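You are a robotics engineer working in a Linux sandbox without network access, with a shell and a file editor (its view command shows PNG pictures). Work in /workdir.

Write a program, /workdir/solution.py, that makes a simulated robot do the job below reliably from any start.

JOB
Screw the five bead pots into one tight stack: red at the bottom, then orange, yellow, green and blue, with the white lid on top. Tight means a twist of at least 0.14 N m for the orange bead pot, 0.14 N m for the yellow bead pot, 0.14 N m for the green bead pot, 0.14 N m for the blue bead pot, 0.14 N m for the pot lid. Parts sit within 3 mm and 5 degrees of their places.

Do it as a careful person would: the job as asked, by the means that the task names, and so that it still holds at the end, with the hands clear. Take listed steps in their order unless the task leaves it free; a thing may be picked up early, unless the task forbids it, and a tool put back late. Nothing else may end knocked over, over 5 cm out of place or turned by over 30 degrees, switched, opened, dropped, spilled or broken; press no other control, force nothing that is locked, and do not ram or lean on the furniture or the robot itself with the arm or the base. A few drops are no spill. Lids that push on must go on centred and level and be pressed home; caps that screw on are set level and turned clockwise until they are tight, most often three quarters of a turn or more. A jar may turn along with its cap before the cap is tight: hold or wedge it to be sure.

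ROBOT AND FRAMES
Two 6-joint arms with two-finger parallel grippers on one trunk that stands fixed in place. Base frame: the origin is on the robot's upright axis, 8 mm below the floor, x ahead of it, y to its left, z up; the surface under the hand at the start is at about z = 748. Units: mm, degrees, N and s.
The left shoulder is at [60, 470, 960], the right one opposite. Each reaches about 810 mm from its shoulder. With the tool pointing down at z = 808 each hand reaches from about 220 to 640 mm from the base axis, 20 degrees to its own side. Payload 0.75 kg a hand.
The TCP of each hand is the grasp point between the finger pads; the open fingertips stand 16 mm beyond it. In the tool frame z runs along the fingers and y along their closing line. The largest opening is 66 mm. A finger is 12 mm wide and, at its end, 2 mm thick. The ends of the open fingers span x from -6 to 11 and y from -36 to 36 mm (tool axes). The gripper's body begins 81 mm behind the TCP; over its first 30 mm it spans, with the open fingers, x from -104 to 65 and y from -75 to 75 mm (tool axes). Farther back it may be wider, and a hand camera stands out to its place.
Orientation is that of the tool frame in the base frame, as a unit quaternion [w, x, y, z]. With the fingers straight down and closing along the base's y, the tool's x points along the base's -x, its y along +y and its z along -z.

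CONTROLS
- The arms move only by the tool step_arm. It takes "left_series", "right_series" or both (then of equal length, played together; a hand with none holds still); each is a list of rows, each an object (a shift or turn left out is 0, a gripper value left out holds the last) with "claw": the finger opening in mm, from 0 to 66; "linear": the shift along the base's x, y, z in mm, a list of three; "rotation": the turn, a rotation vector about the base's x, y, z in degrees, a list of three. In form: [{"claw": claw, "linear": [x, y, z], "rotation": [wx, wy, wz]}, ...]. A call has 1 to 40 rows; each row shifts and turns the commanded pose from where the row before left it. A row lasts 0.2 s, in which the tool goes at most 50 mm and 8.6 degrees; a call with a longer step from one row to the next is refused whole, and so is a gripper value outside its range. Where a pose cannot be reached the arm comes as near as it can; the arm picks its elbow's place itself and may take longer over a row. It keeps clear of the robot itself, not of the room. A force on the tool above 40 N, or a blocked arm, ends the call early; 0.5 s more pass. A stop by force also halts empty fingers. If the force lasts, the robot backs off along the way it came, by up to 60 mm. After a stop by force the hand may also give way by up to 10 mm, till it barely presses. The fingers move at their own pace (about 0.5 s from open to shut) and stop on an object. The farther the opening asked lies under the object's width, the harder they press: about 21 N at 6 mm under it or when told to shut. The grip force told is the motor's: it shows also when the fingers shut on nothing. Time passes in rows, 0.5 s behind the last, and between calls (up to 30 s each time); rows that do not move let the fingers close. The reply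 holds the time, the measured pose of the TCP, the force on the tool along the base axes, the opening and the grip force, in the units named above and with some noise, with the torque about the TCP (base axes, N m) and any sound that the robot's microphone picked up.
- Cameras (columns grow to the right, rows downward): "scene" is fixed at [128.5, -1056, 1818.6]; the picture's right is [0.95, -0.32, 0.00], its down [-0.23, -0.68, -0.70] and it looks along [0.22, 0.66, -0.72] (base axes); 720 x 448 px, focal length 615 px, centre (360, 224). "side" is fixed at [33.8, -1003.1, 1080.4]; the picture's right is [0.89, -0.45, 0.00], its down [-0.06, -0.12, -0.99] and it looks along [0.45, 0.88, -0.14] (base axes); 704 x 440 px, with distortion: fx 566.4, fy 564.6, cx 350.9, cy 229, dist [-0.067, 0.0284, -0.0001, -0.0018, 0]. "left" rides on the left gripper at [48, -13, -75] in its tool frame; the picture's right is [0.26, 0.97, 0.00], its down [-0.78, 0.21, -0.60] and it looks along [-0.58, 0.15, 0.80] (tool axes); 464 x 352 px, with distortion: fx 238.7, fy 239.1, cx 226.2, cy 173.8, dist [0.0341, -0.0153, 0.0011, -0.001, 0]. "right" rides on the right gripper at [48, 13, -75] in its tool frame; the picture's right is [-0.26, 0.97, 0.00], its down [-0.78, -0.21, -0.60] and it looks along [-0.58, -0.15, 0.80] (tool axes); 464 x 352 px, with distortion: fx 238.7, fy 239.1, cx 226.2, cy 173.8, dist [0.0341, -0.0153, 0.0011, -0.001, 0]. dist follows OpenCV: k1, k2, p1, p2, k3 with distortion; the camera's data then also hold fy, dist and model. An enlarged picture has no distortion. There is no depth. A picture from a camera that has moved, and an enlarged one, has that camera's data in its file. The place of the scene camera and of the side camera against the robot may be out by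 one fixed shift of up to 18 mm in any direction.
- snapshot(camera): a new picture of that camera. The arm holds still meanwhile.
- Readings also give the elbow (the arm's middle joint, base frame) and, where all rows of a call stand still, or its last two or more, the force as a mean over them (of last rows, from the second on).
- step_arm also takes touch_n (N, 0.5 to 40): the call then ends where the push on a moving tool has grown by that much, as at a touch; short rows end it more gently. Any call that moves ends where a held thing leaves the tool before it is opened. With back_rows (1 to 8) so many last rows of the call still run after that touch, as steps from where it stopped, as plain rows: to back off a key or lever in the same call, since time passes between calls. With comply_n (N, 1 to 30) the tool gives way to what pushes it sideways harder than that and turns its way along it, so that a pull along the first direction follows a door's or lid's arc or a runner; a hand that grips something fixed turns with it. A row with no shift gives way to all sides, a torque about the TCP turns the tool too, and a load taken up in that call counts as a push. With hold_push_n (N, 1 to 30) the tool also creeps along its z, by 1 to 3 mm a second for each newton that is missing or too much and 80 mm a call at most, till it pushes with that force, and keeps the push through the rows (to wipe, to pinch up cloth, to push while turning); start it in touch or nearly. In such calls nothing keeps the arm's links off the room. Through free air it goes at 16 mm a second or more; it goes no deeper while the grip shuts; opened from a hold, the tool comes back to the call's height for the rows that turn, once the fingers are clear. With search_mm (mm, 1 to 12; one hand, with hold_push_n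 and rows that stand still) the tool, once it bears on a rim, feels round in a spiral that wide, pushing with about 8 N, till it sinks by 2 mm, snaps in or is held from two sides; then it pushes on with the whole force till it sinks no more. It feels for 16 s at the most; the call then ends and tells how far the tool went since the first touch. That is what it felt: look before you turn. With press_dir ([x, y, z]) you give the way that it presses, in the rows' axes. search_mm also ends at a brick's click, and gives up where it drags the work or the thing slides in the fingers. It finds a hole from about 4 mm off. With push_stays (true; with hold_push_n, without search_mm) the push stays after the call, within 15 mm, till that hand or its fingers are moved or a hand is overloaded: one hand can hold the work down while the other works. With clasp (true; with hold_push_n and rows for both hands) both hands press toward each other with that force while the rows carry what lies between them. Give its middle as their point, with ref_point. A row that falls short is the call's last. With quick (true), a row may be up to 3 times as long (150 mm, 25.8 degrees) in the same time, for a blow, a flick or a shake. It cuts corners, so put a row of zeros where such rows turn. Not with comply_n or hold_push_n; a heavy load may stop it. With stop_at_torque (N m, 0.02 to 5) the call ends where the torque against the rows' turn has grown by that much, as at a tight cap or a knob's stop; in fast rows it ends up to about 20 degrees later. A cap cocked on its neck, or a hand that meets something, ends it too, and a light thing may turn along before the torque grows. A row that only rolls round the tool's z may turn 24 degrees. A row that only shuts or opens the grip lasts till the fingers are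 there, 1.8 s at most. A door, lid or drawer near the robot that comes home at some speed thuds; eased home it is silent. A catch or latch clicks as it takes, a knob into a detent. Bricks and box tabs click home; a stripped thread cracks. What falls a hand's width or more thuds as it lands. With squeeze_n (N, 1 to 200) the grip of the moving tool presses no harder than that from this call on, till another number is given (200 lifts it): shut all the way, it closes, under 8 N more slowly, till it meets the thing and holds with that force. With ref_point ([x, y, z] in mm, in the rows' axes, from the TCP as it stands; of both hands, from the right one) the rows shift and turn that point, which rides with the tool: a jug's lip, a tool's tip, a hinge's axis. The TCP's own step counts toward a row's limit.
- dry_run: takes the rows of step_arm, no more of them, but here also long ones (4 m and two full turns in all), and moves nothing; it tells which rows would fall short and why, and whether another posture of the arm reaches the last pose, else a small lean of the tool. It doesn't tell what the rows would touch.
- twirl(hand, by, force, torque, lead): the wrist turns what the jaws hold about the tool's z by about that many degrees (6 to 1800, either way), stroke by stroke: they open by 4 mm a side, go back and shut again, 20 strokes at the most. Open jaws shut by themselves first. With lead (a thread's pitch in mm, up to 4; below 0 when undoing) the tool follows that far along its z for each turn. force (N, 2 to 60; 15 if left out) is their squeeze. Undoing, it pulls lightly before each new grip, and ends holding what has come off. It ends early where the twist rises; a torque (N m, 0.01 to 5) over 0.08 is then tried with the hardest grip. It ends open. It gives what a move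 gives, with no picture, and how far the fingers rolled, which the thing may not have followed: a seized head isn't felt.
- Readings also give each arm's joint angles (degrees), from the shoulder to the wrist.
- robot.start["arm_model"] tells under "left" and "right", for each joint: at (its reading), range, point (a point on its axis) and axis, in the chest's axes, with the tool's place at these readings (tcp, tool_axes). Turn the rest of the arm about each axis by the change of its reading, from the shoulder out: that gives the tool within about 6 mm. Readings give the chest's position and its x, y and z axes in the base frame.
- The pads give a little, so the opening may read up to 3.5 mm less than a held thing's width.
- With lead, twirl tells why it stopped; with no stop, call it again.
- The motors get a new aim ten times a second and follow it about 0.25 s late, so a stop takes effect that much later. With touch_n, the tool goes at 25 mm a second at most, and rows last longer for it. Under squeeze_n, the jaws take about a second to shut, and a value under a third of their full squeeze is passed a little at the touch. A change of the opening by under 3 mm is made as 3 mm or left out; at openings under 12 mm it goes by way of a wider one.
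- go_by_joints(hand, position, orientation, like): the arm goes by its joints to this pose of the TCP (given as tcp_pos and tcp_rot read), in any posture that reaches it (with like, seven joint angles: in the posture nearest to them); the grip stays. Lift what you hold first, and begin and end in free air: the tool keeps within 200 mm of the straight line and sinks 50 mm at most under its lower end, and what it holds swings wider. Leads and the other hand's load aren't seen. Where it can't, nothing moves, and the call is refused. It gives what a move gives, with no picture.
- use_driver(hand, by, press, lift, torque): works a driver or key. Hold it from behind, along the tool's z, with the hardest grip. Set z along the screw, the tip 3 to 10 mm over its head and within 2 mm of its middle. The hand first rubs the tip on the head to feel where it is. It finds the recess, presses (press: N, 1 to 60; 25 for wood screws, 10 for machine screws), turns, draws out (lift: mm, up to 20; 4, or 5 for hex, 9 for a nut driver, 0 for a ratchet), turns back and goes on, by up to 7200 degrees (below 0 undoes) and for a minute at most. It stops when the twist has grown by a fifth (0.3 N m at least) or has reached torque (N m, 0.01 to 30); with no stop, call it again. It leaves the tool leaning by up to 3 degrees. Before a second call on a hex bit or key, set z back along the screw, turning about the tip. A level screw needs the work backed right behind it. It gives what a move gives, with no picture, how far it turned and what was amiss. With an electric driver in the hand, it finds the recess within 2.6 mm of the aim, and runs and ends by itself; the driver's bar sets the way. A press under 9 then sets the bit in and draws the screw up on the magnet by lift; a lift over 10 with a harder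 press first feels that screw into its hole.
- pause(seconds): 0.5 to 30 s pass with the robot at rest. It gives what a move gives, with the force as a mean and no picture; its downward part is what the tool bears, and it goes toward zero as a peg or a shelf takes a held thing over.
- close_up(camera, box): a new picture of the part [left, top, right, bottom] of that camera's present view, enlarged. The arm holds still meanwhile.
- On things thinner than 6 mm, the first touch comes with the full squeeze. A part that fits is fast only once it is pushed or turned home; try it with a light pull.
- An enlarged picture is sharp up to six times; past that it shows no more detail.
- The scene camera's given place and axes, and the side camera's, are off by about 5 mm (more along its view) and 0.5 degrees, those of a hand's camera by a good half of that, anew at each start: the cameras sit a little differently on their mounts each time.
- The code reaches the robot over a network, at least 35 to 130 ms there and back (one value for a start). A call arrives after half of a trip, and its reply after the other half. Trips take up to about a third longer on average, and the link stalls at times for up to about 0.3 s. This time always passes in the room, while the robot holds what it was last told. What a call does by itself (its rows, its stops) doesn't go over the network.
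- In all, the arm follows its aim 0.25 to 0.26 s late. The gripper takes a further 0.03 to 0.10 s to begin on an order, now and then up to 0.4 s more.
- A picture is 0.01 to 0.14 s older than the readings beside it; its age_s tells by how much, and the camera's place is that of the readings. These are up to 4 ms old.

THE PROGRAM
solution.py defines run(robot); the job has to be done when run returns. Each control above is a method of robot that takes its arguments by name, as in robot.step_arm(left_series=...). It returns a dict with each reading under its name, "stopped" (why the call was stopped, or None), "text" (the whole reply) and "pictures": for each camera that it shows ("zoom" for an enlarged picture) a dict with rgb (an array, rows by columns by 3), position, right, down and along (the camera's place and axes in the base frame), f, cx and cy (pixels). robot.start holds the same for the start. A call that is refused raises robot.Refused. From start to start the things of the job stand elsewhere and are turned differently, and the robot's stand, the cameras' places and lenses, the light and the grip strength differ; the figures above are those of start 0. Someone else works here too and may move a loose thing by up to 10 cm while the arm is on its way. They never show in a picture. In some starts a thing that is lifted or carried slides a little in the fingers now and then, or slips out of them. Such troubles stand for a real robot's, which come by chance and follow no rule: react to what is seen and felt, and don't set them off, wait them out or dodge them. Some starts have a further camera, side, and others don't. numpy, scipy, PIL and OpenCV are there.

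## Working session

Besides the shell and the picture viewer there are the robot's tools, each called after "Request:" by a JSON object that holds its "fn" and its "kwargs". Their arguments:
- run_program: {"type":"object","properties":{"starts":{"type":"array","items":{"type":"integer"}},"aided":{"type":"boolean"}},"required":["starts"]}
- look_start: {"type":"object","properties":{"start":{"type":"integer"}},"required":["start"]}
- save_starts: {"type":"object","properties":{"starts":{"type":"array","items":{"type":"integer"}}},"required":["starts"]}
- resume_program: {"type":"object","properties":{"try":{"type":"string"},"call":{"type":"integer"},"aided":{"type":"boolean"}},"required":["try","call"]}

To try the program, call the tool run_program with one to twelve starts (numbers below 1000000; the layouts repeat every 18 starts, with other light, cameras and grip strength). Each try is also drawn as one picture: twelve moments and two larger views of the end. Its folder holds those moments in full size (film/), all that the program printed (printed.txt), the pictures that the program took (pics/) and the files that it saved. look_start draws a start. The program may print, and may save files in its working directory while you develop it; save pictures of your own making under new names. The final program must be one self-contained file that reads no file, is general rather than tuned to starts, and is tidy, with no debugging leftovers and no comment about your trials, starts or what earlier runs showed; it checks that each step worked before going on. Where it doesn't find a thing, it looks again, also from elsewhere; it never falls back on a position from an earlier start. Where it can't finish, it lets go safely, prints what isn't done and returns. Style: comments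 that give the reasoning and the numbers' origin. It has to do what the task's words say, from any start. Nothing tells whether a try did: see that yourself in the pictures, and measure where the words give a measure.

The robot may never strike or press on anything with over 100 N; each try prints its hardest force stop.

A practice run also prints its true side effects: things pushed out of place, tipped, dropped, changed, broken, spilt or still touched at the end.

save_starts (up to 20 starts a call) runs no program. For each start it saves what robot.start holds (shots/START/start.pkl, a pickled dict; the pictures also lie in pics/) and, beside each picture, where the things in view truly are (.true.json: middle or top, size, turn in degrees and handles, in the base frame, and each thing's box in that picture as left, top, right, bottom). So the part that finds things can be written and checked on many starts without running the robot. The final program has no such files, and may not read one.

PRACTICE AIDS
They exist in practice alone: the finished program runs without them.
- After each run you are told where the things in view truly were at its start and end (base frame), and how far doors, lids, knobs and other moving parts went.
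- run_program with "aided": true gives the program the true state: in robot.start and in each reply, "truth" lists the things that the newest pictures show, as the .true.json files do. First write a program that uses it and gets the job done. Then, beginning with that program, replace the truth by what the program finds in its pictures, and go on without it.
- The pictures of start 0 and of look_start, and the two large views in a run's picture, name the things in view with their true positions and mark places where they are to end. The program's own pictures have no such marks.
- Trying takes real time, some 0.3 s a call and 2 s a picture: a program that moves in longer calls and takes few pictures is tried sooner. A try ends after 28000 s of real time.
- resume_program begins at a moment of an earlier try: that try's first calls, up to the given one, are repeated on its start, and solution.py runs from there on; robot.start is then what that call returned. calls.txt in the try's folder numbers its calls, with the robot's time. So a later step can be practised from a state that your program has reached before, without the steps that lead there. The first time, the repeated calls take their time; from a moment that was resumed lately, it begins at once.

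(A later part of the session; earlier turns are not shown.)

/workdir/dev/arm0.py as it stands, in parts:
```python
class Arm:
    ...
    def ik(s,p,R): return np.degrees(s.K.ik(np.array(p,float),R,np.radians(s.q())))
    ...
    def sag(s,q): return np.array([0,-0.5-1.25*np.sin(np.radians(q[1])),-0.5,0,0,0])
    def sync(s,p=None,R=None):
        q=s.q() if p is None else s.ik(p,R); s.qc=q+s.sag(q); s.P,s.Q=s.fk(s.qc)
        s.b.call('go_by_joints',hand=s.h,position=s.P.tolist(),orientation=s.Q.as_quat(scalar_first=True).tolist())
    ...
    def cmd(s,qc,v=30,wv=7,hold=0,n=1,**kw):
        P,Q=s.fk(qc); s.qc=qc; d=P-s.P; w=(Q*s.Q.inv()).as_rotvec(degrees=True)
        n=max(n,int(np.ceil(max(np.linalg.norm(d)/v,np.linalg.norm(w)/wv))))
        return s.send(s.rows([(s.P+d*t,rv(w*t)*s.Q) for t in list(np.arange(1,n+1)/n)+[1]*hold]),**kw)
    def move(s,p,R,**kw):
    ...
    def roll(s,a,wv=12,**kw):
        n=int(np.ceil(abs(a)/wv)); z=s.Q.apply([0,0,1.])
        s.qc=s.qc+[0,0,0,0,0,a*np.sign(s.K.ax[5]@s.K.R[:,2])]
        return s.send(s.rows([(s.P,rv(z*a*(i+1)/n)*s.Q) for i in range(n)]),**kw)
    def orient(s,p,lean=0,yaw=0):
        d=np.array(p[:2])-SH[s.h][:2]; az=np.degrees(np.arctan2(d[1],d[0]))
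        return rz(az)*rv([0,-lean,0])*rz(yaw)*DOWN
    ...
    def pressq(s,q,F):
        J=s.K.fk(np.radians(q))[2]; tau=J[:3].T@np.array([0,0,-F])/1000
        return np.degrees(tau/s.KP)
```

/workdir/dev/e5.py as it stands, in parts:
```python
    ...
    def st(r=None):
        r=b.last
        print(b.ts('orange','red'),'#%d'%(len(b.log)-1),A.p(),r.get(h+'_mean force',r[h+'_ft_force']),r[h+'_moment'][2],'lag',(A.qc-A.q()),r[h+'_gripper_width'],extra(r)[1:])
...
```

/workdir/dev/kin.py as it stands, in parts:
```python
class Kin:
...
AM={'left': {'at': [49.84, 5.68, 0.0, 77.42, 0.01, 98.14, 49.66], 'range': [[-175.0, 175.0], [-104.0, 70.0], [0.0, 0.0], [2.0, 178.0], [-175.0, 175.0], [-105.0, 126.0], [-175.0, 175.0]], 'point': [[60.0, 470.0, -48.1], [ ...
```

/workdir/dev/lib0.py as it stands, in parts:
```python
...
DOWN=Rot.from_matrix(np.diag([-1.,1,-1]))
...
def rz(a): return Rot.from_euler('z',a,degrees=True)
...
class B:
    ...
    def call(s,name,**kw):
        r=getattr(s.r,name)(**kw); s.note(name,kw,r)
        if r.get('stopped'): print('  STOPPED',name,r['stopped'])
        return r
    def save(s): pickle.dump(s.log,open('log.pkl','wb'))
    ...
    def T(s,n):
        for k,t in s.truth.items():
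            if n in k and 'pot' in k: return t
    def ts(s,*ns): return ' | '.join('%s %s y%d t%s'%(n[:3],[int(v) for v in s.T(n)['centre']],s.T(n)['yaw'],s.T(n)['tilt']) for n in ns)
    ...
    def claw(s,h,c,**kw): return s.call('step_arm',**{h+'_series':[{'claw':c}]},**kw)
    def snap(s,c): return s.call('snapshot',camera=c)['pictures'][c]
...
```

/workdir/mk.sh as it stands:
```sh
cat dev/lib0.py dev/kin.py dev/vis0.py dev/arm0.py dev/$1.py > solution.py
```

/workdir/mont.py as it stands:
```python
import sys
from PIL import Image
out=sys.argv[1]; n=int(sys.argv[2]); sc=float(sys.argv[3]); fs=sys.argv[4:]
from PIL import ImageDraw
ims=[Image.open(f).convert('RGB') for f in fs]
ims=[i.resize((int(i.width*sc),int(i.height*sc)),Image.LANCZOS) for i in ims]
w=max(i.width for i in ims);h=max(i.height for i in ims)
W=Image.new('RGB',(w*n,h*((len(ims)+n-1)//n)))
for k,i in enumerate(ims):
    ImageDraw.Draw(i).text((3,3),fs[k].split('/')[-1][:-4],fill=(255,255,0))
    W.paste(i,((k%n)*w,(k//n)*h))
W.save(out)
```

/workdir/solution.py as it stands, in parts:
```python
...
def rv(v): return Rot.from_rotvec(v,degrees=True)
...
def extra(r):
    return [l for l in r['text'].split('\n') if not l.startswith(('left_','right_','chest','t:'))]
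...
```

Request:
{"fn": "resume_program", "kwargs": {"try": "005_start7", "call": 139, "aided": true}}

```text
start 7: the program ran to its end; ended at 223 s after 42 calls; force stops 0; side effects: pot red is still touched; pot orange is still touched; picture: runs/007_start7/film.png
truly, at the start (base frame, mm): red bead pot middle [504.0, 18.0, 764.0], turned -85.0 degrees; orange bead pot middle [563.0, -177.0, 764.0], turned -85.0 degrees; yellow bead pot middle [463.0, 135.0, 764.0], turned -85.0 degrees; green bead pot middle [486.0, -104.0, 764.0], turned -85.0 degrees; blue bead pot middle [525.0, 221.0, 764.0], turned -85.0 degrees; pot lid middle [571.0, -51.0, 753.0], turned -85.0 degrees; bead pot board middle [504.0, 18.0, 743.0], turned -85.0 degrees
truly, at the end (base frame, mm): red bead pot middle [343.0, -8.0, 756.0], turned -148.0 degrees; orange bead pot middle [342.0, -8.0, 786.0], turned -169.0 degrees; yellow bead pot middle [463.0, 135.0, 764.0], turned -85.0 degrees; green bead pot middle [485.0, -104.0, 764.0], turned -85.0 degrees; blue bead pot middle [525.0, 221.0, 764.0], turned -85.0 degrees; pot lid middle [571.0, -51.0, 753.0], turned -85.0 degrees; bead pot board middle [504.0, 18.0, 743.0], turned -85.0 degrees; pot stack leaflet middle [769.0, 55.0, 872.0], turned -80.0 degrees
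9.7   4.9 790.9] [-0.05, -0.25, 18.86] -0.02 lag [-0.    1.61  1.09  0.25  0.26 -0.01] 48.8 []
ora [341, 2, 787] y129 t0 | red [341, 2, 756] y-87 t0 #24 [339.9   4.8 790.4] [0.8, 1.3, 18.1] 0.08 lag [ 0.01  1.37  1.47  0.28 -0.14  0.21] 48.8 []
ora [341, 2, 787] y109 t0 | red [341, 2, 756] y-87 t0 #25 [339.9   4.6 790. ] [0.7, 1.4, 19.3] 0.1 lag [ 0.06  1.29  1.54  0.17 -0.25  0.6 ] 48.8 []
ora [341, 2, 787] y89 t0 | red [341, 2, 756] y-87 t0 #26 [339.8   4.3 789.5] [1.9, 2.8, 19.1] 0.06 lag [ 0.03  1.36  1.3   0.3  -0.02  0.23] 48.8 []
ora [341, 2, 787] y70 t0 | red [341, 2, 756] y-87 t0 #27 [339.4   4.3 788.5] [0.4, 0.7, 17.8] 0.08 lag [-0.02  1.44  0.94  0.32  0.42  0.08] 48.8 []
ora [341, 2, 787] y50 t0 | red [341, 2, 756] y-87 t0 #28 [339.3   4.  788.1] [3.3, 5.0, 17.3] 0.02 lag [-0.01  1.45  0.84  0.3   0.48  0.03] 48.8 []
ora [341, 2, 786] y31 t0 | red [341, 2, 756] y-87 t0 #29 [339.1   3.9 787.4] [1.6, 1.8, 16.9] 0.12 lag [-0.02  1.37  0.85  0.28  0.46  0.36] 48.8 []
ora [341, 2, 786] y11 t0 | red [341, 2, 756] y-87 t0 #30 [338.9   4.  786.9] [1.3, 2.8, 16.5] 0.12 lag [-0.02  1.23  1.02  0.21  0.31  0.43] 48.8 []
ora [341, 2, 786] y-9 t0 | red [341, 2, 756] y-87 t0 #31 [338.6   4.  786.6] [0.6, 2.4, 16.3] 0.1 lag [-0.05  1.27  0.87  0.19  0.47  0.45] 48.8 []
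ora [341, 2, 786] y-29 t0 | red [341, 2, 756] y-88 t0 #32 [338.2   3.8 786.1] [1.6, 3.6, 16.4] 0.09 lag [-0.06  1.2   0.93  0.16  0.35  0.22] 48.8 []
ora [341, 2, 786] y-49 t0 | red [341, 2, 756] y-88 t0 #33 [337.9   3.8 785.7] [1.5, 2.2, 15.5] 0.05 lag [-0.08  1.25  0.74  0.12  0.57  0.17] 48.8 []
ora [341, 1, 786] y-69 t0 | red [341, 1, 756] y-88 t0 #34 [337.8   3.4 785.3] [1.6, 4.2, 16.3] 0.09 lag [-0.08  1.2   0.74  0.15  0.49  0.35] 48.8 []
ora [340, 1, 785] y-88 t0 | red [340, 1, 756] y-89 t0 #35 [337.6   3.5 784.4] [2.5, 3.8, 15.6] 0.07 lag [-0.07  1.03  0.89  0.04  0.4   0.58] 48.8 []
ora [342, -2, 785] y-109 t0 | red [342, -2, 756] y-97 t0 #36 [339.2   1.  784.3] [1.6, 1.5, 15.6] 0.1 lag [0.16 1.23 0.48 0.2  0.52 0.52] 48.8 []
ora [343, -7, 785] y-129 t0 | red [343, -7, 756] y-113 t0 #37 [340.1  -3.1 784.3] [0.5, -3.3, 19.1] 0.16 lag [ 0.42  1.13  0.7   0.33 -0.61  0.7 ] 48.8 []
ora [343, -8, 786] y-149 t1 | red [343, -8, 756] y-130 t1 #38 [340.8  -4.2 784.3] [-1.2, -3.3, 20.6] 0.21 lag [ 0.56  1.18  0.6   0.27 -0.66  0.37] 48.8 []
ora [342, -8, 786] y-169 t1 | red [343, -8, 756] y-148 t1 #39 [340.4  -3.9 784.4] [-0.8, -3.8, 20.2] 0.24 lag [ 0.54  1.13  0.72  0.2  -0.8   0.58] 48.8 []
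```

```bash
cd /workdir; head -18 runs/007_start7/printed.txt
```

```text
ora [342, 3, 787] y148 t0 | red [342, 3, 756] y-88 t0 #14 [340.1   5.9 789.9] [1.5, 0.8, 13.3] 0.08 lag [ 0.11 -1.94 -0.63  0.17  3.85  0.4 ] 48.8 []
ora [342, 2, 787] y148 t0 | red [342, 2, 756] y-88 t0 #15 [340.3   5.2 790. ] [0.6, -0.2, -0.9] 0.01 lag [-0.02 -1.4  -0.6   0.24 -0.04 -0.12] 48.8 []
ora [342, 2, 787] y148 t0 | red [342, 2, 756] y-88 t0 #16 [339.5   5.3 790.3] [-0.6, -0.62, -0.78] -0.03 lag [ 0.01 -1.4  -0.52 -0.09 -0.25 -0.03] 65.7 []
ora [342, 2, 787] y148 t0 | red [342, 2, 756] y-88 t0 #17 [339.9   5.6 790.7] [-2.1, -2.7, -0.9] -0.02 lag [-0.01 -1.44 -0.36  0.03 -0.35 -0.7 ] 65.7 []
ora [342, 3, 787] y149 t0 | red [342, 3, 756] y-88 t0 #18 [340.2   5.8 791.1] [-0.46, -1.07, 0.28] 0.0 lag [-0.04 -1.47 -0.23  0.2  -0.44 -0.22] 48.8 []
[ 0.    1.19  0.72  0.09  0.12 -0.  ]
ora [342, 3, 787] y149 t0 | red [342, 3, 756] y-88 t0 #19 [340.2   6.2 791. ] [1.5, 2.88, 3.91] 0.0 lag [ 0.01 -0.89 -0.11 -0.05  0.13  0.05] 48.8 []
ora [341, 2, 787] y149 t0 | red [341, 2, 756] y-87 t0 #20 [339.7   4.9 791.1] [-0.16, 0.04, 5.33] 0.01 lag [ 0.06 -0.17  0.04 -0.07  0.03  0.12] 48.8 []
ora [341, 2, 787] y149 t0 | red [341, 2, 756] y-87 t0 #21 [339.7   4.9 791. ] [0.7, 1.15, 12.61] 0.0 lag [-0.    0.43  0.37  0.16  0.13 -0.01] 48.8 []
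ora [341, 2, 787] y149 t0 | red [341, 2, 756] y-87 t0 #22 [339.7   4.9 790.9] [0.37, -0.14, 15.78] 0.02 lag [-0.    1.02  0.73  0.2   0.2  -0.01] 48.8 []
ora [341, 2, 787] y149 t0 | red [341, 2, 756] y-87 t0 #23 [339.7   4.9 790.9] [-0.05, -0.25, 18.86] -0.02 lag [-0.    1.61  1.09  0.25  0.26 -0.01] 48.8 []
ora [341, 2, 787] y129 t0 | red [341, 2, 756] y-87 t0 #24 [339.9   4.8 790.4] [0.8, 1.3, 18.1] 0.08 lag [ 0.01  1.37  1.47  0.28 -0.14  0.21] 48.8 []
ora [341, 2, 787] y109 t0 | red [341, 2, 756] y-87 t0 #25 [339.9   4.6 790. ] [0.7, 1.4, 19.3] 0.1 lag [ 0.06  1.29  1.54  0.17 -0.25  0.6 ] 48.8 []
ora [341, 2, 787] y89 t0 | red [341, 2, 756] y-87 t0 #26 [339.8   4.3 789.5] [1.9, 2.8, 19.1] 0.06 lag [ 0.03  1.36  1.3   0.3  -0.02  0.23] 48.8 []
ora [341, 2, 787] y70 t0 | red [341, 2, 756] y-87 t0 #27 [339.4   4.3 788.5] [0.4, 0.7, 17.8] 0.08 lag [-0.02  1.44  0.94  0.32  0.42  0.08] 48.8 []
ora [341, 2, 787] y50 t0 | red [341, 2, 756] y-87 t0 #28 [339.3   4.  788.1] [3.3, 5.0, 17.3] 0.02 lag [-0.01  1.45  0.84  0.3   0.48  0.03] 48.8 []
ora [341, 2, 786] y31 t0 | red [341, 2, 756] y-87 t0 #29 [339.1   3.9 787.4] [1.6, 1.8, 16.9] 0.12 lag [-0.02  1.37  0.85  0.28  0.46  0.36] 48.8 []
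ora [341, 2, 786] y11 t0 | red [341, 2, 756] y-87 t0 #30 [338.9   4.  786.9] [1.3, 2.8, 16.5] 0.12 lag [-0.02  1.23  1.02  0.21  0.31  0.43] 48.8 []
```

```bash
cd /workdir; cat > dev/e6.py <<'E'
def main(b):
    L=Arm(b,'left');A=Arm(b,'right');h='right'
    A.sync([340,-300,900],DOWN); L.sync([340,300,900],DOWN)
    C=lambda n: np.array(b.T(n)['centre'])
    zb=b.T('red')['foot_top_z'][0]
    g=np.r_[C('orange')[:2],zb+28]; R=A.orient(g)
    A.move(g+[0,0,50],R); A.move(g+[0,0,25],R,v=6); A.move(g,R,v=6)
    b.claw(h,0)
    def spin(tag):
        q=A.q()
        for F in (0,10,20,30):
            A.cmd(q+A.sag(q)+A.pressq(q,F),n=3,hold=3)
            o=[]
            for sg in (1,-1):
                m=[];l=[];f=[]
                for i in range(8):
                    r=A.roll(5*sg,wv=2.5); m.append(r[h+'_moment'][2]); l.append((A.qc-A.q())[5]); f.append(r[h+'_ft_force'][2])
                o+=[np.mean(m[1:]),np.std(m[1:]),np.mean(l[1:]),np.std(l[1:])]
            print(tag,F,np.mean(f).round(1),np.array(o),A.p()[2],b.ts('orange'))
        A.cmd(q+A.sag(q),n=3)
    spin('felt')
    z=A.p()[2]
    A.move(A.p()+[0,0,50],R); t=np.array([340,0,z-8]); R=A.orient(t); A.move(t+[0,0,58],R); A.move(t+[0,0,10],R,v=10);A.move(t,R,v=3)
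    spin('table')
    b.claw(h,66); A.move(t+[0,0,140],R,v=15); b.st(h)
    # holder probes
    for top in (140,30):
      for tyaw in (0,90,-90):
        pass
    for th in (30,40,50):
        for yaw in (0,180):
            p=np.array([340,0,zb-8+18.]); RL=L.orient(p,90-th,yaw)
            w=(RL*L.Q.inv()).as_rotvec(degrees=True); z=RL.apply([0,0,1.])
            rows=[{'linear':(p-100*z-L.P).tolist(),'rotation':w.tolist()}]+[{'linear':(10*z).tolist()}]*10
            print(th,yaw,b.call('dry_run',left_series=rows)['text'][:200])
E
sh mk.sh e6
```

```text
(no output)
```

Request:
{"fn": "run_program", "kwargs": {"starts": [7], "aided": true}}

```text
start 7: the program ran to its end; ended at 177 s after 156 calls; force stops 0; side effects: none; picture: runs/008_start7/film.png
truly, at the start (base frame, mm): red bead pot middle [504.0, 18.0, 764.0], turned -85.0 degrees; orange bead pot middle [563.0, -177.0, 764.0], turned -85.0 degrees; yellow bead pot middle [463.0, 135.0, 764.0], turned -85.0 degrees; green bead pot middle [486.0, -104.0, 764.0], turned -85.0 degrees; blue bead pot middle [525.0, 221.0, 764.0], turned -85.0 degrees; pot lid middle [571.0, -51.0, 753.0], turned -85.0 degrees; bead pot board middle [504.0, 18.0, 743.0], turned -85.0 degrees
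truly, at the end (base frame, mm): red bead pot middle [504.0, 18.0, 764.0], turned -85.0 degrees; orange bead pot middle [338.0, -4.0, 756.0], turned -54.0 degrees; yellow bead pot middle [463.0, 135.0, 764.0], turned -85.0 degrees; green bead pot middle [486.0, -104.0, 764.0], turned -85.0 degrees; blue bead pot middle [525.0, 221.0, 764.0], turned -85.0 degrees; pot lid middle [571.0, -51.0, 753.0], turned -85.0 degrees; bead pot board middle [504.0, 18.0, 743.0], turned -85.0 degrees; pot stack leaflet middle [769.0, 55.0, 872.0], turned -80.0 degrees
felt 0 -0.7 [ 0.04  0.03  0.39  0.13 -0.03  0.03 -0.35  0.12] 774.7 ora [564, -179, 765] y-84 t1
felt 10 6.0 [ 0.17  0.03  0.61  0.18 -0.11  0.03 -0.4   0.13] 773.6 ora [564, -179, 764] y-84 t0
felt 20 14.0 [ 0.22  0.03  0.83  0.21 -0.2   0.05 -0.67  0.17] 769.9 ora [562, -181, 764] y-82 t0
felt 30 23.4 [ 0.34  0.08  0.95  0.2  -0.24  0.15 -0.66  0.25] 769.5 ora [561, -178, 764] y-82 t0
table 0 -0.6 [ 0.05  0.03  0.47  0.2  -0.04  0.02 -0.55  0.14] 765.4 ora [343, -4, 759] y-53 t1
table 10 7.1 [ 0.16  0.02  0.64  0.17 -0.11  0.04 -0.63  0.23] 762.7 ora [340, -4, 756] y-53 t1
table 20 14.7 [ 0.24  0.02  0.74  0.19 -0.18  0.02 -0.43  0.13] 762.3 ora [339, -2, 756] y-53 t0
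table 30 22.5 [ 0.3   0.03  0.93  0.12 -0.24  0.04 -0.79  0.13] 762.2 ora [338, -1, 756] y-53 t0
 #150 p [340.4  -1.  899.7] z [-0.34 -0.33] F [0.3, -0.1, -1.5] M [0.0, 0.02, 0.03] w 65.7 0.0 j7 -0.3
30 0 left hand would fall short: row 1, 2, 3, 4, 5, 6, 7 (row 1: the arm can't take that pose from this posture; short by 106.0 mm and 35.0 degrees; another posture of the arm reaches the last pose)
30 180 left hand would fall short: row 1, 2, 3, 4, 5, 6, 7, 8, 9, 10, 11 (row 1: joint 4 at its end (1 is at the shoulder); short by 5.0 mm and 3.0 degrees; no clear posture reaches the last pose from here; 
40 0 left hand would fall short: row 1, 2, 3, 4, 5, 6, 7 (row 1: the arm can't take that pose from this posture; short by 72.0 mm and 22.0 degrees; another posture of the arm reaches the last pose)
40 180 every row is in reach
50 0 every row is in reach
50 180 left hand would fall short: row 3 (row 3: the arm can't take that pose from this posture; short by 10.0 mm and 0.0 degrees; another posture of the arm reaches the last pose)
```

```bash
cd /workdir
cat > dev/e7.py <<'E'
def main(b):
    A=Arm(b,'right');h='right'
    R=A.orient(A.p()); p0=A.p(); A.sync(p0+[0,0,20],R)
    C=lambda n: np.array(b.T(n)['centre'])
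    for j,d in ((0,0.1),(1,0.2),(2,0.2),(4,0.15)):
        q0=A.q();o=[]
        for sg in [1]*8+[-1]*16+[1]*8:
            qc=A.qc.copy();qc[j]+=sg*d; A.cmd(qc,n=2); o.append(A.q()[j]-q0[j])
        print(j,np.array(o))
    A.move(p0,R,v=5)
    for off,tilt in (((2,0),0),((0,3),0),((-4,0),0),((0,-5),0),((0,7),0),((0,0),3),((0,0),6),((0,0),9)):
        R1=rv([0,tilt,0])*R
        for i in range(8):
            e=C('red')+[off[0],off[1],42]-C('orange')
            if np.abs(e[:2]).max()<0.5 and i>0: break
            A.move(A.p()+e,R1,n=8)
        p=A.p(); o=[]
        for dz in (0,3,6,9):
            if dz: A.move(p-[0,0,dz],R1,n=8)
            o.append((C('orange')-C('red')).astype(int).tolist())
        q=A.q(); A.cmd(q+A.sag(q)+A.pressq(q,10),n=6,hold=3)
        print(off,tilt,o,b.ts('orange','red'),extra(b.last)[1:])
        A.edge=np.array([-A.FR,A.FR]); A.move(A.p()+[0,0,12],R1,n=8)
E
sh mk.sh e7
```

```text
(no output)
```

Request:
{"fn": "resume_program", "kwargs": {"try": "005_start7", "call": 139, "aided": true}}

```text
start 7: the program ran to its end; ended at 520 s after 231 calls; force stops 0; side effects: pot orange is still touched; picture: runs/009_start7/film.png
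truly, at the start (base frame, mm): red bead pot middle [504.0, 18.0, 764.0], turned -85.0 degrees; orange bead pot middle [563.0, -177.0, 764.0], turned -85.0 degrees; yellow bead pot middle [463.0, 135.0, 764.0], turned -85.0 degrees; green bead pot middle [486.0, -104.0, 764.0], turned -85.0 degrees; blue bead pot middle [525.0, 221.0, 764.0], turned -85.0 degrees; pot lid middle [571.0, -51.0, 753.0], turned -85.0 degrees; bead pot board middle [504.0, 18.0, 743.0], turned -85.0 degrees
truly, at the end (base frame, mm): red bead pot middle [190.0, -22.0, 1012.0], turned -84.0 degrees; orange bead pot middle [195.0, -23.0, 1044.0], turned -55.0 degrees; yellow bead pot middle [463.0, 135.0, 764.0], turned -85.0 degrees; green bead pot middle [485.0, -104.0, 764.0], turned -85.0 degrees; blue bead pot middle [525.0, 221.0, 764.0], turned -85.0 degrees; pot lid middle [571.0, -51.0, 753.0], turned -85.0 degrees; bead pot board middle [504.0, 18.0, 743.0], turned -85.0 degrees
0 [-0.01  0.    0.    0.    0.03  0.25  0.34  0.41  0.41  0.41  0.41  0.41  0.41  0.36  0.17  0.17 -0.03 -0.06 -0.14 -0.2  -0.23 -0.42 -0.48 -0.7  -0.68 -0.68 -0.68 -0.68 -0.68 -0.68 -0.63 -0.52]
1 [ 0.01 -0.02 -0.04 -0.03 -0.09 -0.03  0.06  0.11  0.12  0.1   0.09  0.19  0.14  0.08  0.12  0.1  -0.06 -0.   -0.44 -0.5  -0.87 -1.11 -1.11 -1.18 -1.49 -1.58 -1.58 -1.52 -1.54 -1.59 -1.64 -1.57]
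2 [ 0.09  0.22  0.72  0.85  1.08  1.07  1.21  1.89  2.01  1.48  1.02  0.94  0.82  0.53  0.6   0.2   0.1  -0.09 -0.83 -0.53 -0.65 -0.76 -0.69 -1.24 -1.23 -1.25 -1.24 -0.62 -0.32 -0.39 -0.13 -0.24]
4 [-0.19 -0.19 -0.12 -0.16  0.91  0.86  0.86  0.86  0.86  0.81  0.81  0.88  0.15 -0.1  -0.1   0.12 -0.71 -0.64 -0.66 -0.49 -1.02 -1.02 -1.02 -1.02 -1.02 -1.2  -1.2  -1.2  -0.68 -0.86 -0.28 -0.28]
(2, 0) 0 [[2, 0, 41], [1, -1, 35], [3, 2, 38], [1, 0, 32]] ora [339, -5, 789] y-54 t1 | red [339, -5, 756] y-84 t1 []
(0, 3) 0 [[0, 0, 33], [0, 0, 33], [0, 0, 33], [0, 0, 33]] ora [338, 18, 863] y-55 t2 | red [338, 18, 830] y-84 t2 []
(-4, 0) 0 [[0, -1, 32], [0, 0, 32], [0, 0, 33], [1, -1, 33]] ora [305, 19, 948] y-55 t2 | red [304, 18, 915] y-84 t2 []
(0, -5) 0 [[0, 1, 32], [0, 0, 33], [0, 0, 33], [0, -1, 33]] ora [306, -11, 1026] y-55 t1 | red [306, -12, 993] y-84 t1 []
(0, 7) 0 [[-2, -4, 33], [0, 1, 32], [-4, -7, 32], [0, 0, 32]] ora [267, -37, 1111] y-56 t1 | red [266, -37, 1078] y-85 t1 []
(0, 0) 3 [[-1, -4, 33], [0, -5, 32], [-1, -5, 32], [-1, -5, 32]] ora [231, -94, 1207] y-55 t7 | red [231, -90, 1174] y-85 t7 []
(0, 0) 6 [[3, -1, 33], [4, 0, 33], [4, 0, 32], [4, 0, 32]] ora [220, -67, 1117] y-56 t5 | red [217, -67, 1085] y-86 t5 []
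(0, 0) 9 [[5, 0, 32], [6, 2, 32], [4, -2, 33], [5, 0, 32]] ora [195, -25, 1044] y-56 t6 | red [191, -25, 1011] y-86 t6 []
```

```bash
cd /workdir; cat > dev/e7.py <<'E'
def main(b):
    A=Arm(b,'right');h='right'
    R=A.orient(A.p()); p0=A.p(); A.sync(p0,R)
    C=lambda n: np.array(b.T(n)['centre'])
    for off,tilt in (((0,7),0),((0,-5),0),((-4,0),0),((0,3),0),((2,0),0),((0,0),9),((0,0),6),((0,0),3)):
        R1=rv([0,tilt,0])*R
        for i in range(8):
            e=C('red')+[off[0],off[1],42]-C('orange')
            if np.abs(e[:2]).max()<0.5 and i>0: break
            A.move(A.p()+e,R1,n=4)
        p=A.p(); o=[]
        for dz in (0,2,4,6,8,10):
            if dz: A.move(p-[0,0,dz],R1,n=4)
            o.append(' '.join('%d'%v for v in C('orange')-C('red')))
        q=A.q(); A.cmd(q+A.sag(q)+A.pressq(q,10),n=6,hold=3)
        print(off,tilt,o,b.ts('orange','red'),extra(b.last)[1:])
        A.cmd(q+A.sag(q),n=3); r=A.roll(-40,wv=5)
        A.edge=np.array([-A.FR,A.FR]); A.move(A.p()+[0,0,12],rz(40)*R1,n=8); print('   ',b.ts('orange','red'))
        if C('red')[2]>758: break
E
sh mk.sh e7
```

```text
(no output)
```

Request:
{"fn": "resume_program", "kwargs": {"try": "005_start7", "call": 139, "aided": true}}

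```text
start 7: the program ran to its end; ended at 274 s after 74 calls; force stops 0; side effects: pot orange is still touched; picture: runs/010_start7/film.png
truly, at the start (base frame, mm): red bead pot middle [504.0, 18.0, 764.0], turned -85.0 degrees; orange bead pot middle [563.0, -177.0, 764.0], turned -85.0 degrees; yellow bead pot middle [463.0, 135.0, 764.0], turned -85.0 degrees; green bead pot middle [486.0, -104.0, 764.0], turned -85.0 degrees; blue bead pot middle [525.0, 221.0, 764.0], turned -85.0 degrees; pot lid middle [571.0, -51.0, 753.0], turned -85.0 degrees; bead pot board middle [504.0, 18.0, 743.0], turned -85.0 degrees
truly, at the end (base frame, mm): red bead pot middle [336.0, -8.0, 768.0], turned -44.0 degrees; orange bead pot middle [336.0, -8.0, 801.0], turned -15.0 degrees; yellow bead pot middle [463.0, 135.0, 764.0], turned -85.0 degrees; green bead pot middle [485.0, -104.0, 764.0], turned -85.0 degrees; blue bead pot middle [525.0, 221.0, 764.0], turned -85.0 degrees; pot lid middle [571.0, -51.0, 753.0], turned -85.0 degrees; bead pot board middle [504.0, 18.0, 743.0], turned -85.0 degrees; pot stack leaflet middle [769.0, 55.0, 872.0], turned -80.0 degrees
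(0, 7) 0 ['0 7 41', '-1 5 37', '0 6 37', '0 7 35', '0 7 34', '0 7 34'] ora [338, 2, 790] y-55 t0 | red [338, -5, 756] y-84 t0 []
    ora [337, 2, 803] y-14 t2 | red [338, -5, 756] y-84 t0
(0, -5) 0 ['0 -5 43', '1 -7 40', '1 -4 39', '0 -6 36', '1 -5 36', '1 -4 34'] ora [338, -11, 789] y-55 t0 | red [338, -5, 756] y-84 t0 []
    ora [339, -12, 804] y-15 t2 | red [337, -4, 756] y-83 t0
(-4, 0) 0 ['-4 0 41', '-5 -2 36', '-5 1 38', '-5 0 34', '-3 1 34', '-3 1 34'] ora [334, -3, 789] y-55 t0 | red [337, -4, 756] y-83 t0 []
    ora [334, -3, 805] y-15 t2 | red [337, -4, 756] y-83 t0
(0, 3) 0 ['0 3 42', '1 3 41', '0 2 37', '0 2 35', '0 4 35', '0 4 34'] ora [336, -1, 790] y-55 t0 | red [337, -5, 756] y-84 t0 []
    ora [337, 2, 806] y-15 t2 | red [337, -5, 756] y-84 t0
(2, 0) 0 ['1 -2 42', '2 -1 41', '1 -3 36', '3 2 40', '2 0 35', '0 0 32'] ora [336, -9, 789] y-54 t1 | red [335, -10, 756] y-83 t1 []
    ora [336, -8, 801] y-15 t1 | red [336, -8, 768] y-44 t1
```

```bash
cd /workdir; cat > dev/a5.py <<'E'
for f in ('lib0','kin'): exec(open(f'/workdir/dev/{f}.py').read())
L=pickle.load(open('/workdir/runs/009_start7/log.pkl','rb'))
h='right';K=Kin(AM[h],np.array([0,0,960.]));rows=[]
for n,kw,r,_ in L[1:130]:
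    if n=='go_by_joints': P=np.array(kw['position'],float);R=Rot.from_quat(kw['orientation'],scalar_first=True)
    else:
        for row in kw[h+'_series']:
            P=P+row.get('linear',[0,0,0]);R=rv(row.get('rotation',[0,0,0]))*R
    q=np.radians(r[h+'_joint angles'])[K.IDX]; qc=K.ik(P,R,q)
    rows.append(np.degrees(np.r_[qc,q]))
A=np.array(rows)
from PIL import Image,ImageDraw
W=Image.new('RGB',(1300,900),'white');d=ImageDraw.Draw(W)
for j in range(6):
    m=A[:,j].mean()
    for k,c in ((j,'blue'),(j+6,'red')):
        d.line([(i*10,75+150*j-30*(v-m)) for i,v in enumerate(A[:,k])],fill=c)
W.save('/workdir/m.png')
E
python3 dev/a5.py
```

```text
(no output)
```

View /workdir/m.png

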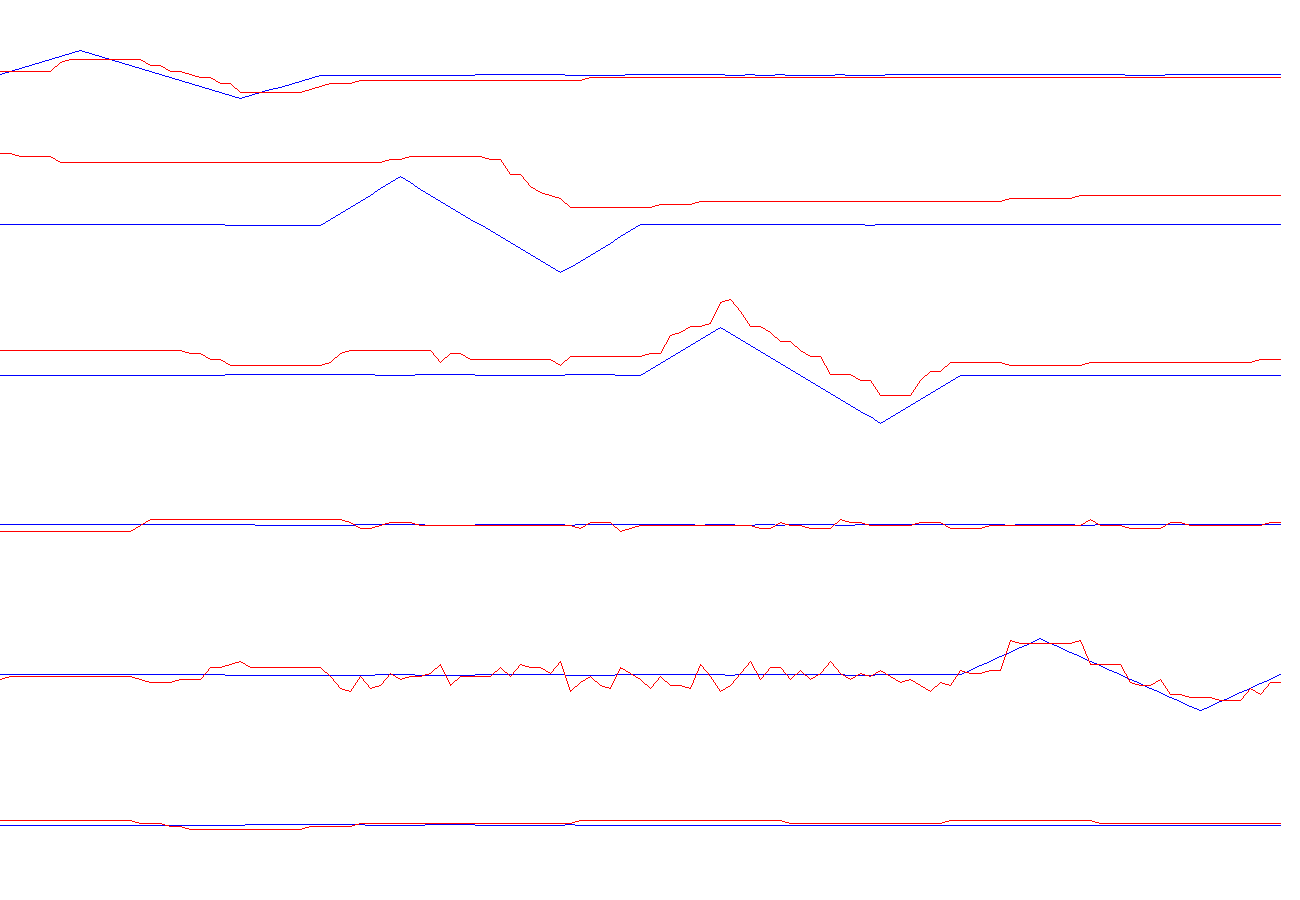

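```bash
cd /workdir; cat > dev/e8.py <<'E'
def main(b):
    arms={h:Arm(b,h) for h in ('left','right')}
    arms['right'].sync([300,-330,980],DOWN); arms['left'].sync([300,330,980],DOWN)
    b.snap('scene')
    C=lambda n: np.array(b.T(n)['centre'])
    zb=b.T('red')['foot_top_z'][0]
    for h,sg in (('left',1),('right',-1)):
        A=arms[h]
        for p,yaw,lean in (((330,200,1000),0,0),((460,220,980),-30,0),((480,240,930),-90,0),((430,130,930),40,0),((430,100,930),-170,0),((300,0,1000),0,0),((340,0,940),0,0),((340,0,940),-50,0),((340,0,940),50,0),((340,0,880),50,0),((340,0,880),-50,0),((340,0,830),0,0),((420,40,930),-45,20)):
            p=np.array(p)*[1,sg,1.]; A.move(p,rz(sg*yaw)*rv([0,-lean,0])*DOWN,hold=2); b.snap(h)
        for n,lean in ((('red',20),('yellow',0),('blue',0)) if sg>0 else (('green',5),('lid',25),('orange',0))):
            g=np.r_[C(n)[:2],zb+22]; R=A.orient(g,lean)
            for dz in (100,40):
                A.move(g+[0,0,dz],R,hold=2); b.snap(h)
            b.call('close_up',camera=h,box=[116,20,348,196])
            A.move(g+[0,0,100],R)
        A.move([300,sg*330,980],DOWN); b.snap(h); b.call('close_up',camera=h,box=[116,40,348,216])
        b.claw(h,49); b.call('close_up',camera=h,box=[116,40,348,216])
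        b.claw(h,20); b.call('close_up',camera=h,box=[116,40,348,216]); b.claw(h,66)
E
sh mk.sh e8
```

```text
(no output)
```

Request:
{"fn": "run_program", "kwargs": {"starts": [0,1,5,9,10,16], "aided": true}}

```text
start 0: the program ran to its end; ended at 109 s after 107 calls; force stops 0; side effects: none; picture: runs/011_start0/film.png
truly, at the start (base frame, mm): red bead pot middle [514.0, 17.0, 773.0], turned -90.0 degrees; orange bead pot middle [553.0, -184.0, 773.0], turned -90.0 degrees; yellow bead pot middle [484.0, 137.0, 773.0], turned -90.0 degrees; green bead pot middle [484.0, -103.0, 773.0], turned -90.0 degrees; blue bead pot middle [555.0, 216.0, 773.0], turned -90.0 degrees; pot lid middle [574.0, -59.0, 762.0], turned -90.0 degrees; brass rod middle [425.0, -868.0, 815.0], turned -91.0 degrees; brass rod middle [424.0, -916.0, 815.0], turned -91.0 degrees; slate foot middle [312.0, -914.0, 769.0], turned -91.0 degrees; rod block middle [424.0, -916.0, 765.0], turned -91.0 degrees; sun catcher board middle [312.0, -914.0, 752.0], turned -91.0 degrees; brass rod middle [424.0, -964.0, 815.0], turned -91.0 degrees; bead pot board middle [514.0, 17.0, 752.0], turned -90.0 degrees
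truly, at the end (base frame, mm): red bead pot middle [515.0, 16.0, 773.0], turned -90.0 degrees; orange bead pot middle [554.0, -184.0, 773.0], turned -90.0 degrees; yellow bead pot middle [493.0, 141.0, 773.0], turned -92.0 degrees; green bead pot middle [484.0, -104.0, 773.0], turned -90.0 degrees; blue bead pot middle [556.0, 216.0, 773.0], turned -90.0 degrees; pot lid middle [574.0, -59.0, 762.0], turned -90.0 degrees; bead pot board middle [515.0, 16.0, 752.0], turned -90.0 degrees

start 1: the program ran to its end; ended at 111 s after 107 calls; force stops 0; side effects: none; picture: runs/011_start1/film.png
truly, at the start (base frame, mm): red bead pot middle [509.0, 25.0, 767.0], turned -88.0 degrees; orange bead pot middle [557.0, -173.0, 767.0], turned -88.0 degrees; yellow bead pot middle [475.0, 144.0, 767.0], turned -88.0 degrees; green bead pot middle [484.0, -96.0, 767.0], turned -88.0 degrees; blue bead pot middle [542.0, 226.0, 767.0], turned -88.0 degrees; pot lid middle [572.0, -48.0, 756.0], turned -88.0 degrees; bead pot board middle [509.0, 25.0, 746.0], turned -88.0 degrees
truly, at the end (base frame, mm): red bead pot middle [509.0, 25.0, 767.0], turned -88.0 degrees; orange bead pot middle [557.0, -173.0, 767.0], turned -88.0 degrees; yellow bead pot middle [484.0, 152.0, 767.0], turned -85.0 degrees; green bead pot middle [484.0, -96.0, 767.0], turned -88.0 degrees; blue bead pot middle [542.0, 226.0, 767.0], turned -88.0 degrees; pot lid middle [572.0, -48.0, 756.0], turned -88.0 degrees; bead pot board middle [509.0, 25.0, 746.0], turned -88.0 degrees

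start 5: the program ran to its end; ended at 106 s after 107 calls; force stops 0; side effects: none; picture: runs/011_start5/film.png
truly, at the start (base frame, mm): red bead pot middle [536.0, -22.0, 759.0], turned -91.0 degrees; orange bead pot middle [572.0, -222.0, 759.0], turned -91.0 degrees; yellow bead pot middle [508.0, 99.0, 759.0], turned -91.0 degrees; green bead pot middle [503.0, -141.0, 759.0], turned -91.0 degrees; blue bead pot middle [579.0, 177.0, 759.0], turned -91.0 degrees; pot lid middle [594.0, -98.0, 748.0], turned -91.0 degrees; brass rod middle [394.0, -906.0, 801.0], turned -94.0 degrees; brass rod middle [391.0, -954.0, 801.0], turned -94.0 degrees; slate foot middle [279.0, -946.0, 755.0], turned -94.0 degrees; rod block middle [391.0, -954.0, 751.0], turned -94.0 degrees; sun catcher board middle [279.0, -946.0, 738.0], turned -94.0 degrees; brass rod middle [388.0, -1002.0, 801.0], turned -94.0 degrees
truly, at the end (base frame, mm): red bead pot middle [536.0, -22.0, 759.0], turned -91.0 degrees; orange bead pot middle [572.0, -222.0, 759.0], turned -91.0 degrees; yellow bead pot middle [513.0, 98.0, 759.0], turned -93.0 degrees; green bead pot middle [503.0, -141.0, 759.0], turned -91.0 degrees; blue bead pot middle [579.0, 177.0, 759.0], turned -91.0 degrees; pot lid middle [594.0, -98.0, 748.0], turned -91.0 degrees; bead pot board middle [536.0, -22.0, 738.0], turned -91.0 degrees

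start 9: the program ran to its end; ended at 106 s after 107 calls; force stops 0; side effects: none; picture: runs/011_start9/film.png
truly, at the start (base frame, mm): red bead pot middle [500.0, 7.0, 759.0], turned -95.0 degrees; orange bead pot middle [521.0, -196.0, 759.0], turned -95.0 degrees; yellow bead pot middle [481.0, 129.0, 759.0], turned -95.0 degrees; green bead pot middle [459.0, -110.0, 759.0], turned -95.0 degrees; blue bead pot middle [558.0, 202.0, 759.0], turned -95.0 degrees; pot lid middle [553.0, -74.0, 748.0], turned -95.0 degrees; bead pot board middle [500.0, 7.0, 738.0], turned -95.0 degrees
truly, at the end (base frame, mm): red bead pot middle [500.0, 7.0, 759.0], turned -95.0 degrees; orange bead pot middle [521.0, -196.0, 759.0], turned -95.0 degrees; yellow bead pot middle [486.0, 131.0, 759.0], turned -100.0 degrees; green bead pot middle [467.0, -115.0, 759.0], turned -91.0 degrees; blue bead pot middle [558.0, 202.0, 759.0], turned -95.0 degrees; pot lid middle [553.0, -74.0, 748.0], turned -95.0 degrees; bead pot board middle [500.0, 7.0, 738.0], turned -95.0 degrees

start 10: the program ran to its end; ended at 111 s after 107 calls; force stops 0; side effects: none; picture: runs/011_start10/film.png
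truly, at the start (base frame, mm): red bead pot middle [510.0, 38.0, 758.0], turned -88.0 degrees; orange bead pot middle [556.0, -161.0, 758.0], turned -88.0 degrees; yellow bead pot middle [477.0, 157.0, 758.0], turned -88.0 degrees; green bead pot middle [484.0, -83.0, 758.0], turned -88.0 degrees; blue bead pot middle [544.0, 239.0, 758.0], turned -88.0 degrees; pot lid middle [573.0, -35.0, 747.0], turned -88.0 degrees; bead pot board middle [510.0, 38.0, 737.0], turned -88.0 degrees
truly, at the end (base frame, mm): red bead pot middle [511.0, 38.0, 758.0], turned -88.0 degrees; orange bead pot middle [557.0, -161.0, 758.0], turned -88.0 degrees; yellow bead pot middle [477.0, 157.0, 758.0], turned -88.0 degrees; green bead pot middle [484.0, -83.0, 758.0], turned -88.0 degrees; blue bead pot middle [544.0, 239.0, 758.0], turned -88.0 degrees; pot lid middle [573.0, -35.0, 747.0], turned -88.0 degrees; bead pot board middle [511.0, 38.0, 737.0], turned -88.0 degrees

start 16: the program ran to its end; ended at 106 s after 107 calls; force stops 0; side effects: none; picture: runs/011_start16/film.png
truly, at the start (base frame, mm): red bead pot middle [519.0, -18.0, 767.0], turned -90.0 degrees; orange bead pot middle [558.0, -218.0, 767.0], turned -90.0 degrees; yellow bead pot middle [490.0, 102.0, 767.0], turned -90.0 degrees; green bead pot middle [489.0, -138.0, 767.0], turned -90.0 degrees; blue bead pot middle [560.0, 182.0, 767.0], turned -90.0 degrees; pot lid middle [579.0, -93.0, 756.0], turned -90.0 degrees; bead pot board middle [519.0, -18.0, 746.0], turned -90.0 degrees
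truly, at the end (base frame, mm): red bead pot middle [519.0, -18.0, 767.0], turned -90.0 degrees; orange bead pot middle [558.0, -218.0, 767.0], turned -90.0 degrees; yellow bead pot middle [490.0, 103.0, 767.0], turned -91.0 degrees; green bead pot middle [489.0, -138.0, 767.0], turned -90.0 degrees; blue bead pot middle [560.0, 182.0, 767.0], turned -90.0 degrees; pot lid middle [579.0, -93.0, 756.0], turned -90.0 degrees; bead pot board middle [519.0, -18.0, 746.0], turned -90.0 degrees
```

```bash
df -h /workdir | tail -1; du -sh /workdir/runs
```

```text
/dev/vda        252G  1.8G   80G   3% /
377M	/workdir/runs
```

```bash
cd /workdir; python3 - <<'E'
import pickle,numpy as np
for s in (0,1,9):
    L=pickle.load(open(f'runs/011_start{s}/log.pkl','rb'));prev={}
    for i,(n,kw,r,last) in enumerate(L):
        for t in r.get('truth') or []:
            if 'pot' in t['name']:
                if t['name'] in prev and np.abs(np.array(prev[t['name']])-t['centre']).max()>1.5: print(s,i,n,t['name'],prev[t['name']],t['centre'],L[i-1][3]['left_tcp_pos'],last['left_tcp_pos'],last['right_tcp_pos'],[np.round(x['linear']) for x in kw.get('left_series',[])])
                prev[t['name']]=t['centre']
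E
```

```text
0 28 step_arm yellow bead pot [484.0, 137.0, 773.0] [492.0, 141.0, 773.0] [477.1, 100.1, 794.4] [549.7, 149.3, 864.5] [302.6, -329.4, 978.4] [array([11.,  7., 13.]), array([11.,  7., 13.]), array([11.,  7., 13.]), array([11.,  7., 13.]), array([11.,  7., 13.]), array([11.,  7., 13.]), array([11.,  7., 13.]), array([0., 0., 0.]), array([0., 0., 0.])]
1 28 step_arm yellow bead pot [475.0, 144.0, 767.0] [484.0, 152.0, 767.0] [477.8, 103.7, 791.2] [550.5, 152.5, 863.2] [301.8, -327.7, 978.4] [array([11.,  7., 13.]), array([11.,  7., 13.]), array([11.,  7., 13.]), array([11.,  7., 13.]), array([11.,  7., 13.]), array([11.,  7., 13.]), array([11.,  7., 13.]), array([0., 0., 0.]), array([0., 0., 0.])]
9 28 step_arm yellow bead pot [481.0, 129.0, 759.0] [485.0, 131.0, 759.0] [474.6, 106.6, 776.6] [547.9, 151.4, 862.1] [300.7, -327.8, 977.9] [array([10.,  6., 13.]), array([10.,  6., 13.]), array([10.,  6., 13.]), array([10.,  6., 13.]), array([10.,  6., 13.]), array([10.,  6., 13.]), array([10.,  6., 13.]), array([10.,  6., 13.]), array([0., 0., 0.]), array([0., 0., 0.])]
9 80 step_arm green bead pot [459.0, -109.0, 759.0] [467.0, -115.0, 759.0] [367.4, 395.2, 922.5] [367.4, 395.2, 922.5] [548.6, -150.3, 864.3] []
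9 88 step_arm pot stack leaflet [758.0, -111.0, 867.0] [770.0, -110.0, 867.0] [367.5, 395.2, 922.5] [367.5, 395.2, 922.5] [679.4, -173.0, 816.8] []
9 90 step_arm pot stack leaflet [770.0, -110.0, 867.0] [777.0, -109.0, 867.0] [367.5, 395.2, 922.5] [367.4, 395.2, 922.5] [687.7, -185.2, 800.7] []
9 96 step_arm pot stack leaflet [778.0, -109.0, 867.0] [783.0, -109.0, 867.0] [367.4, 395.2, 922.6] [367.4, 395.2, 922.6] [666.6, -253.9, 784.8] []
```

```bash
cd /workdir; python3 - <<'E'
import pickle,numpy as np
exec(open('dev/lib0.py').read())
L=pickle.load(open(f'runs/011_start9/log.pkl','rb'))
for i,(n,kw,r,last) in enumerate(L[:20]):
    if n=='step_arm': print(i,r['stopped'],r['left_tcp_pos'],r['left_joint angles'],extra(r))
E
rm -rf runs/011_*
```

```text
4 None [329.1, 198.8, 997.5] [45.1, 5.7, 0.0, 94.9, 0.2, 80.0, 45.0] ["left joints allow a turn about the tool's z of: [220.0, -130.0]"]
6 None [461.4, 222.1, 981.0] [31.8, 23.3, 0.0, 72.7, -0.3, 84.0, 1.8] ["left joints allow a turn about the tool's z of: [170.0, -170.0]"]
8 None [478.3, 239.4, 927.0] [28.9, 26.7, 0.0, 77.7, 0.0, 75.8, -61.4] ["left joints allow a turn about the tool's z of: [110.0, -230.0]"]
10 None [430.3, 129.2, 930.8] [42.6, 31.8, 0.0, 68.4, 0.0, 80.0, 82.6] ["left joints allow a turn about the tool's z of: [250.0, -90.0]"]
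12 None [431.1, 113.6, 932.4] [43.8, 34.0, 0.0, 64.2, 0.2, 81.6, 175.0] ['left hand out of reach, approached as far as the arm can: row 14 (row 14: joint 6 at its end (1 is at the shoulder); short by 2.0 mm and 4.0 degrees)', "left joints allow a turn about the tool's z of: [350.0, 0.0]"]
14 None [431.3, 113.3, 932.4] [43.8, 34.0, 0.0, 64.2, 0.2, 81.6, 175.1] ['left hand out of reach, approached as far as the arm can: row 1 (row 1: joint 6 at its end (1 is at the shoulder); short by 7.0 mm and 7.0 degrees)', "left joints allow a turn about the tool's z of: [350.0, 0.0]"]
16 None [467.7, 111.0, 870.7] [41.2, 43.7, 0.0, 58.9, 0.5, 77.4, 172.4] ["left joints allow a turn about the tool's z of: [340.0, 0.0]"]
18 None [467.8, 109.0, 882.6] [41.1, 42.7, 0.0, 58.3, 1.2, 78.1, 123.4] ["left joints allow a turn about the tool's z of: [290.0, -50.0]"]
```

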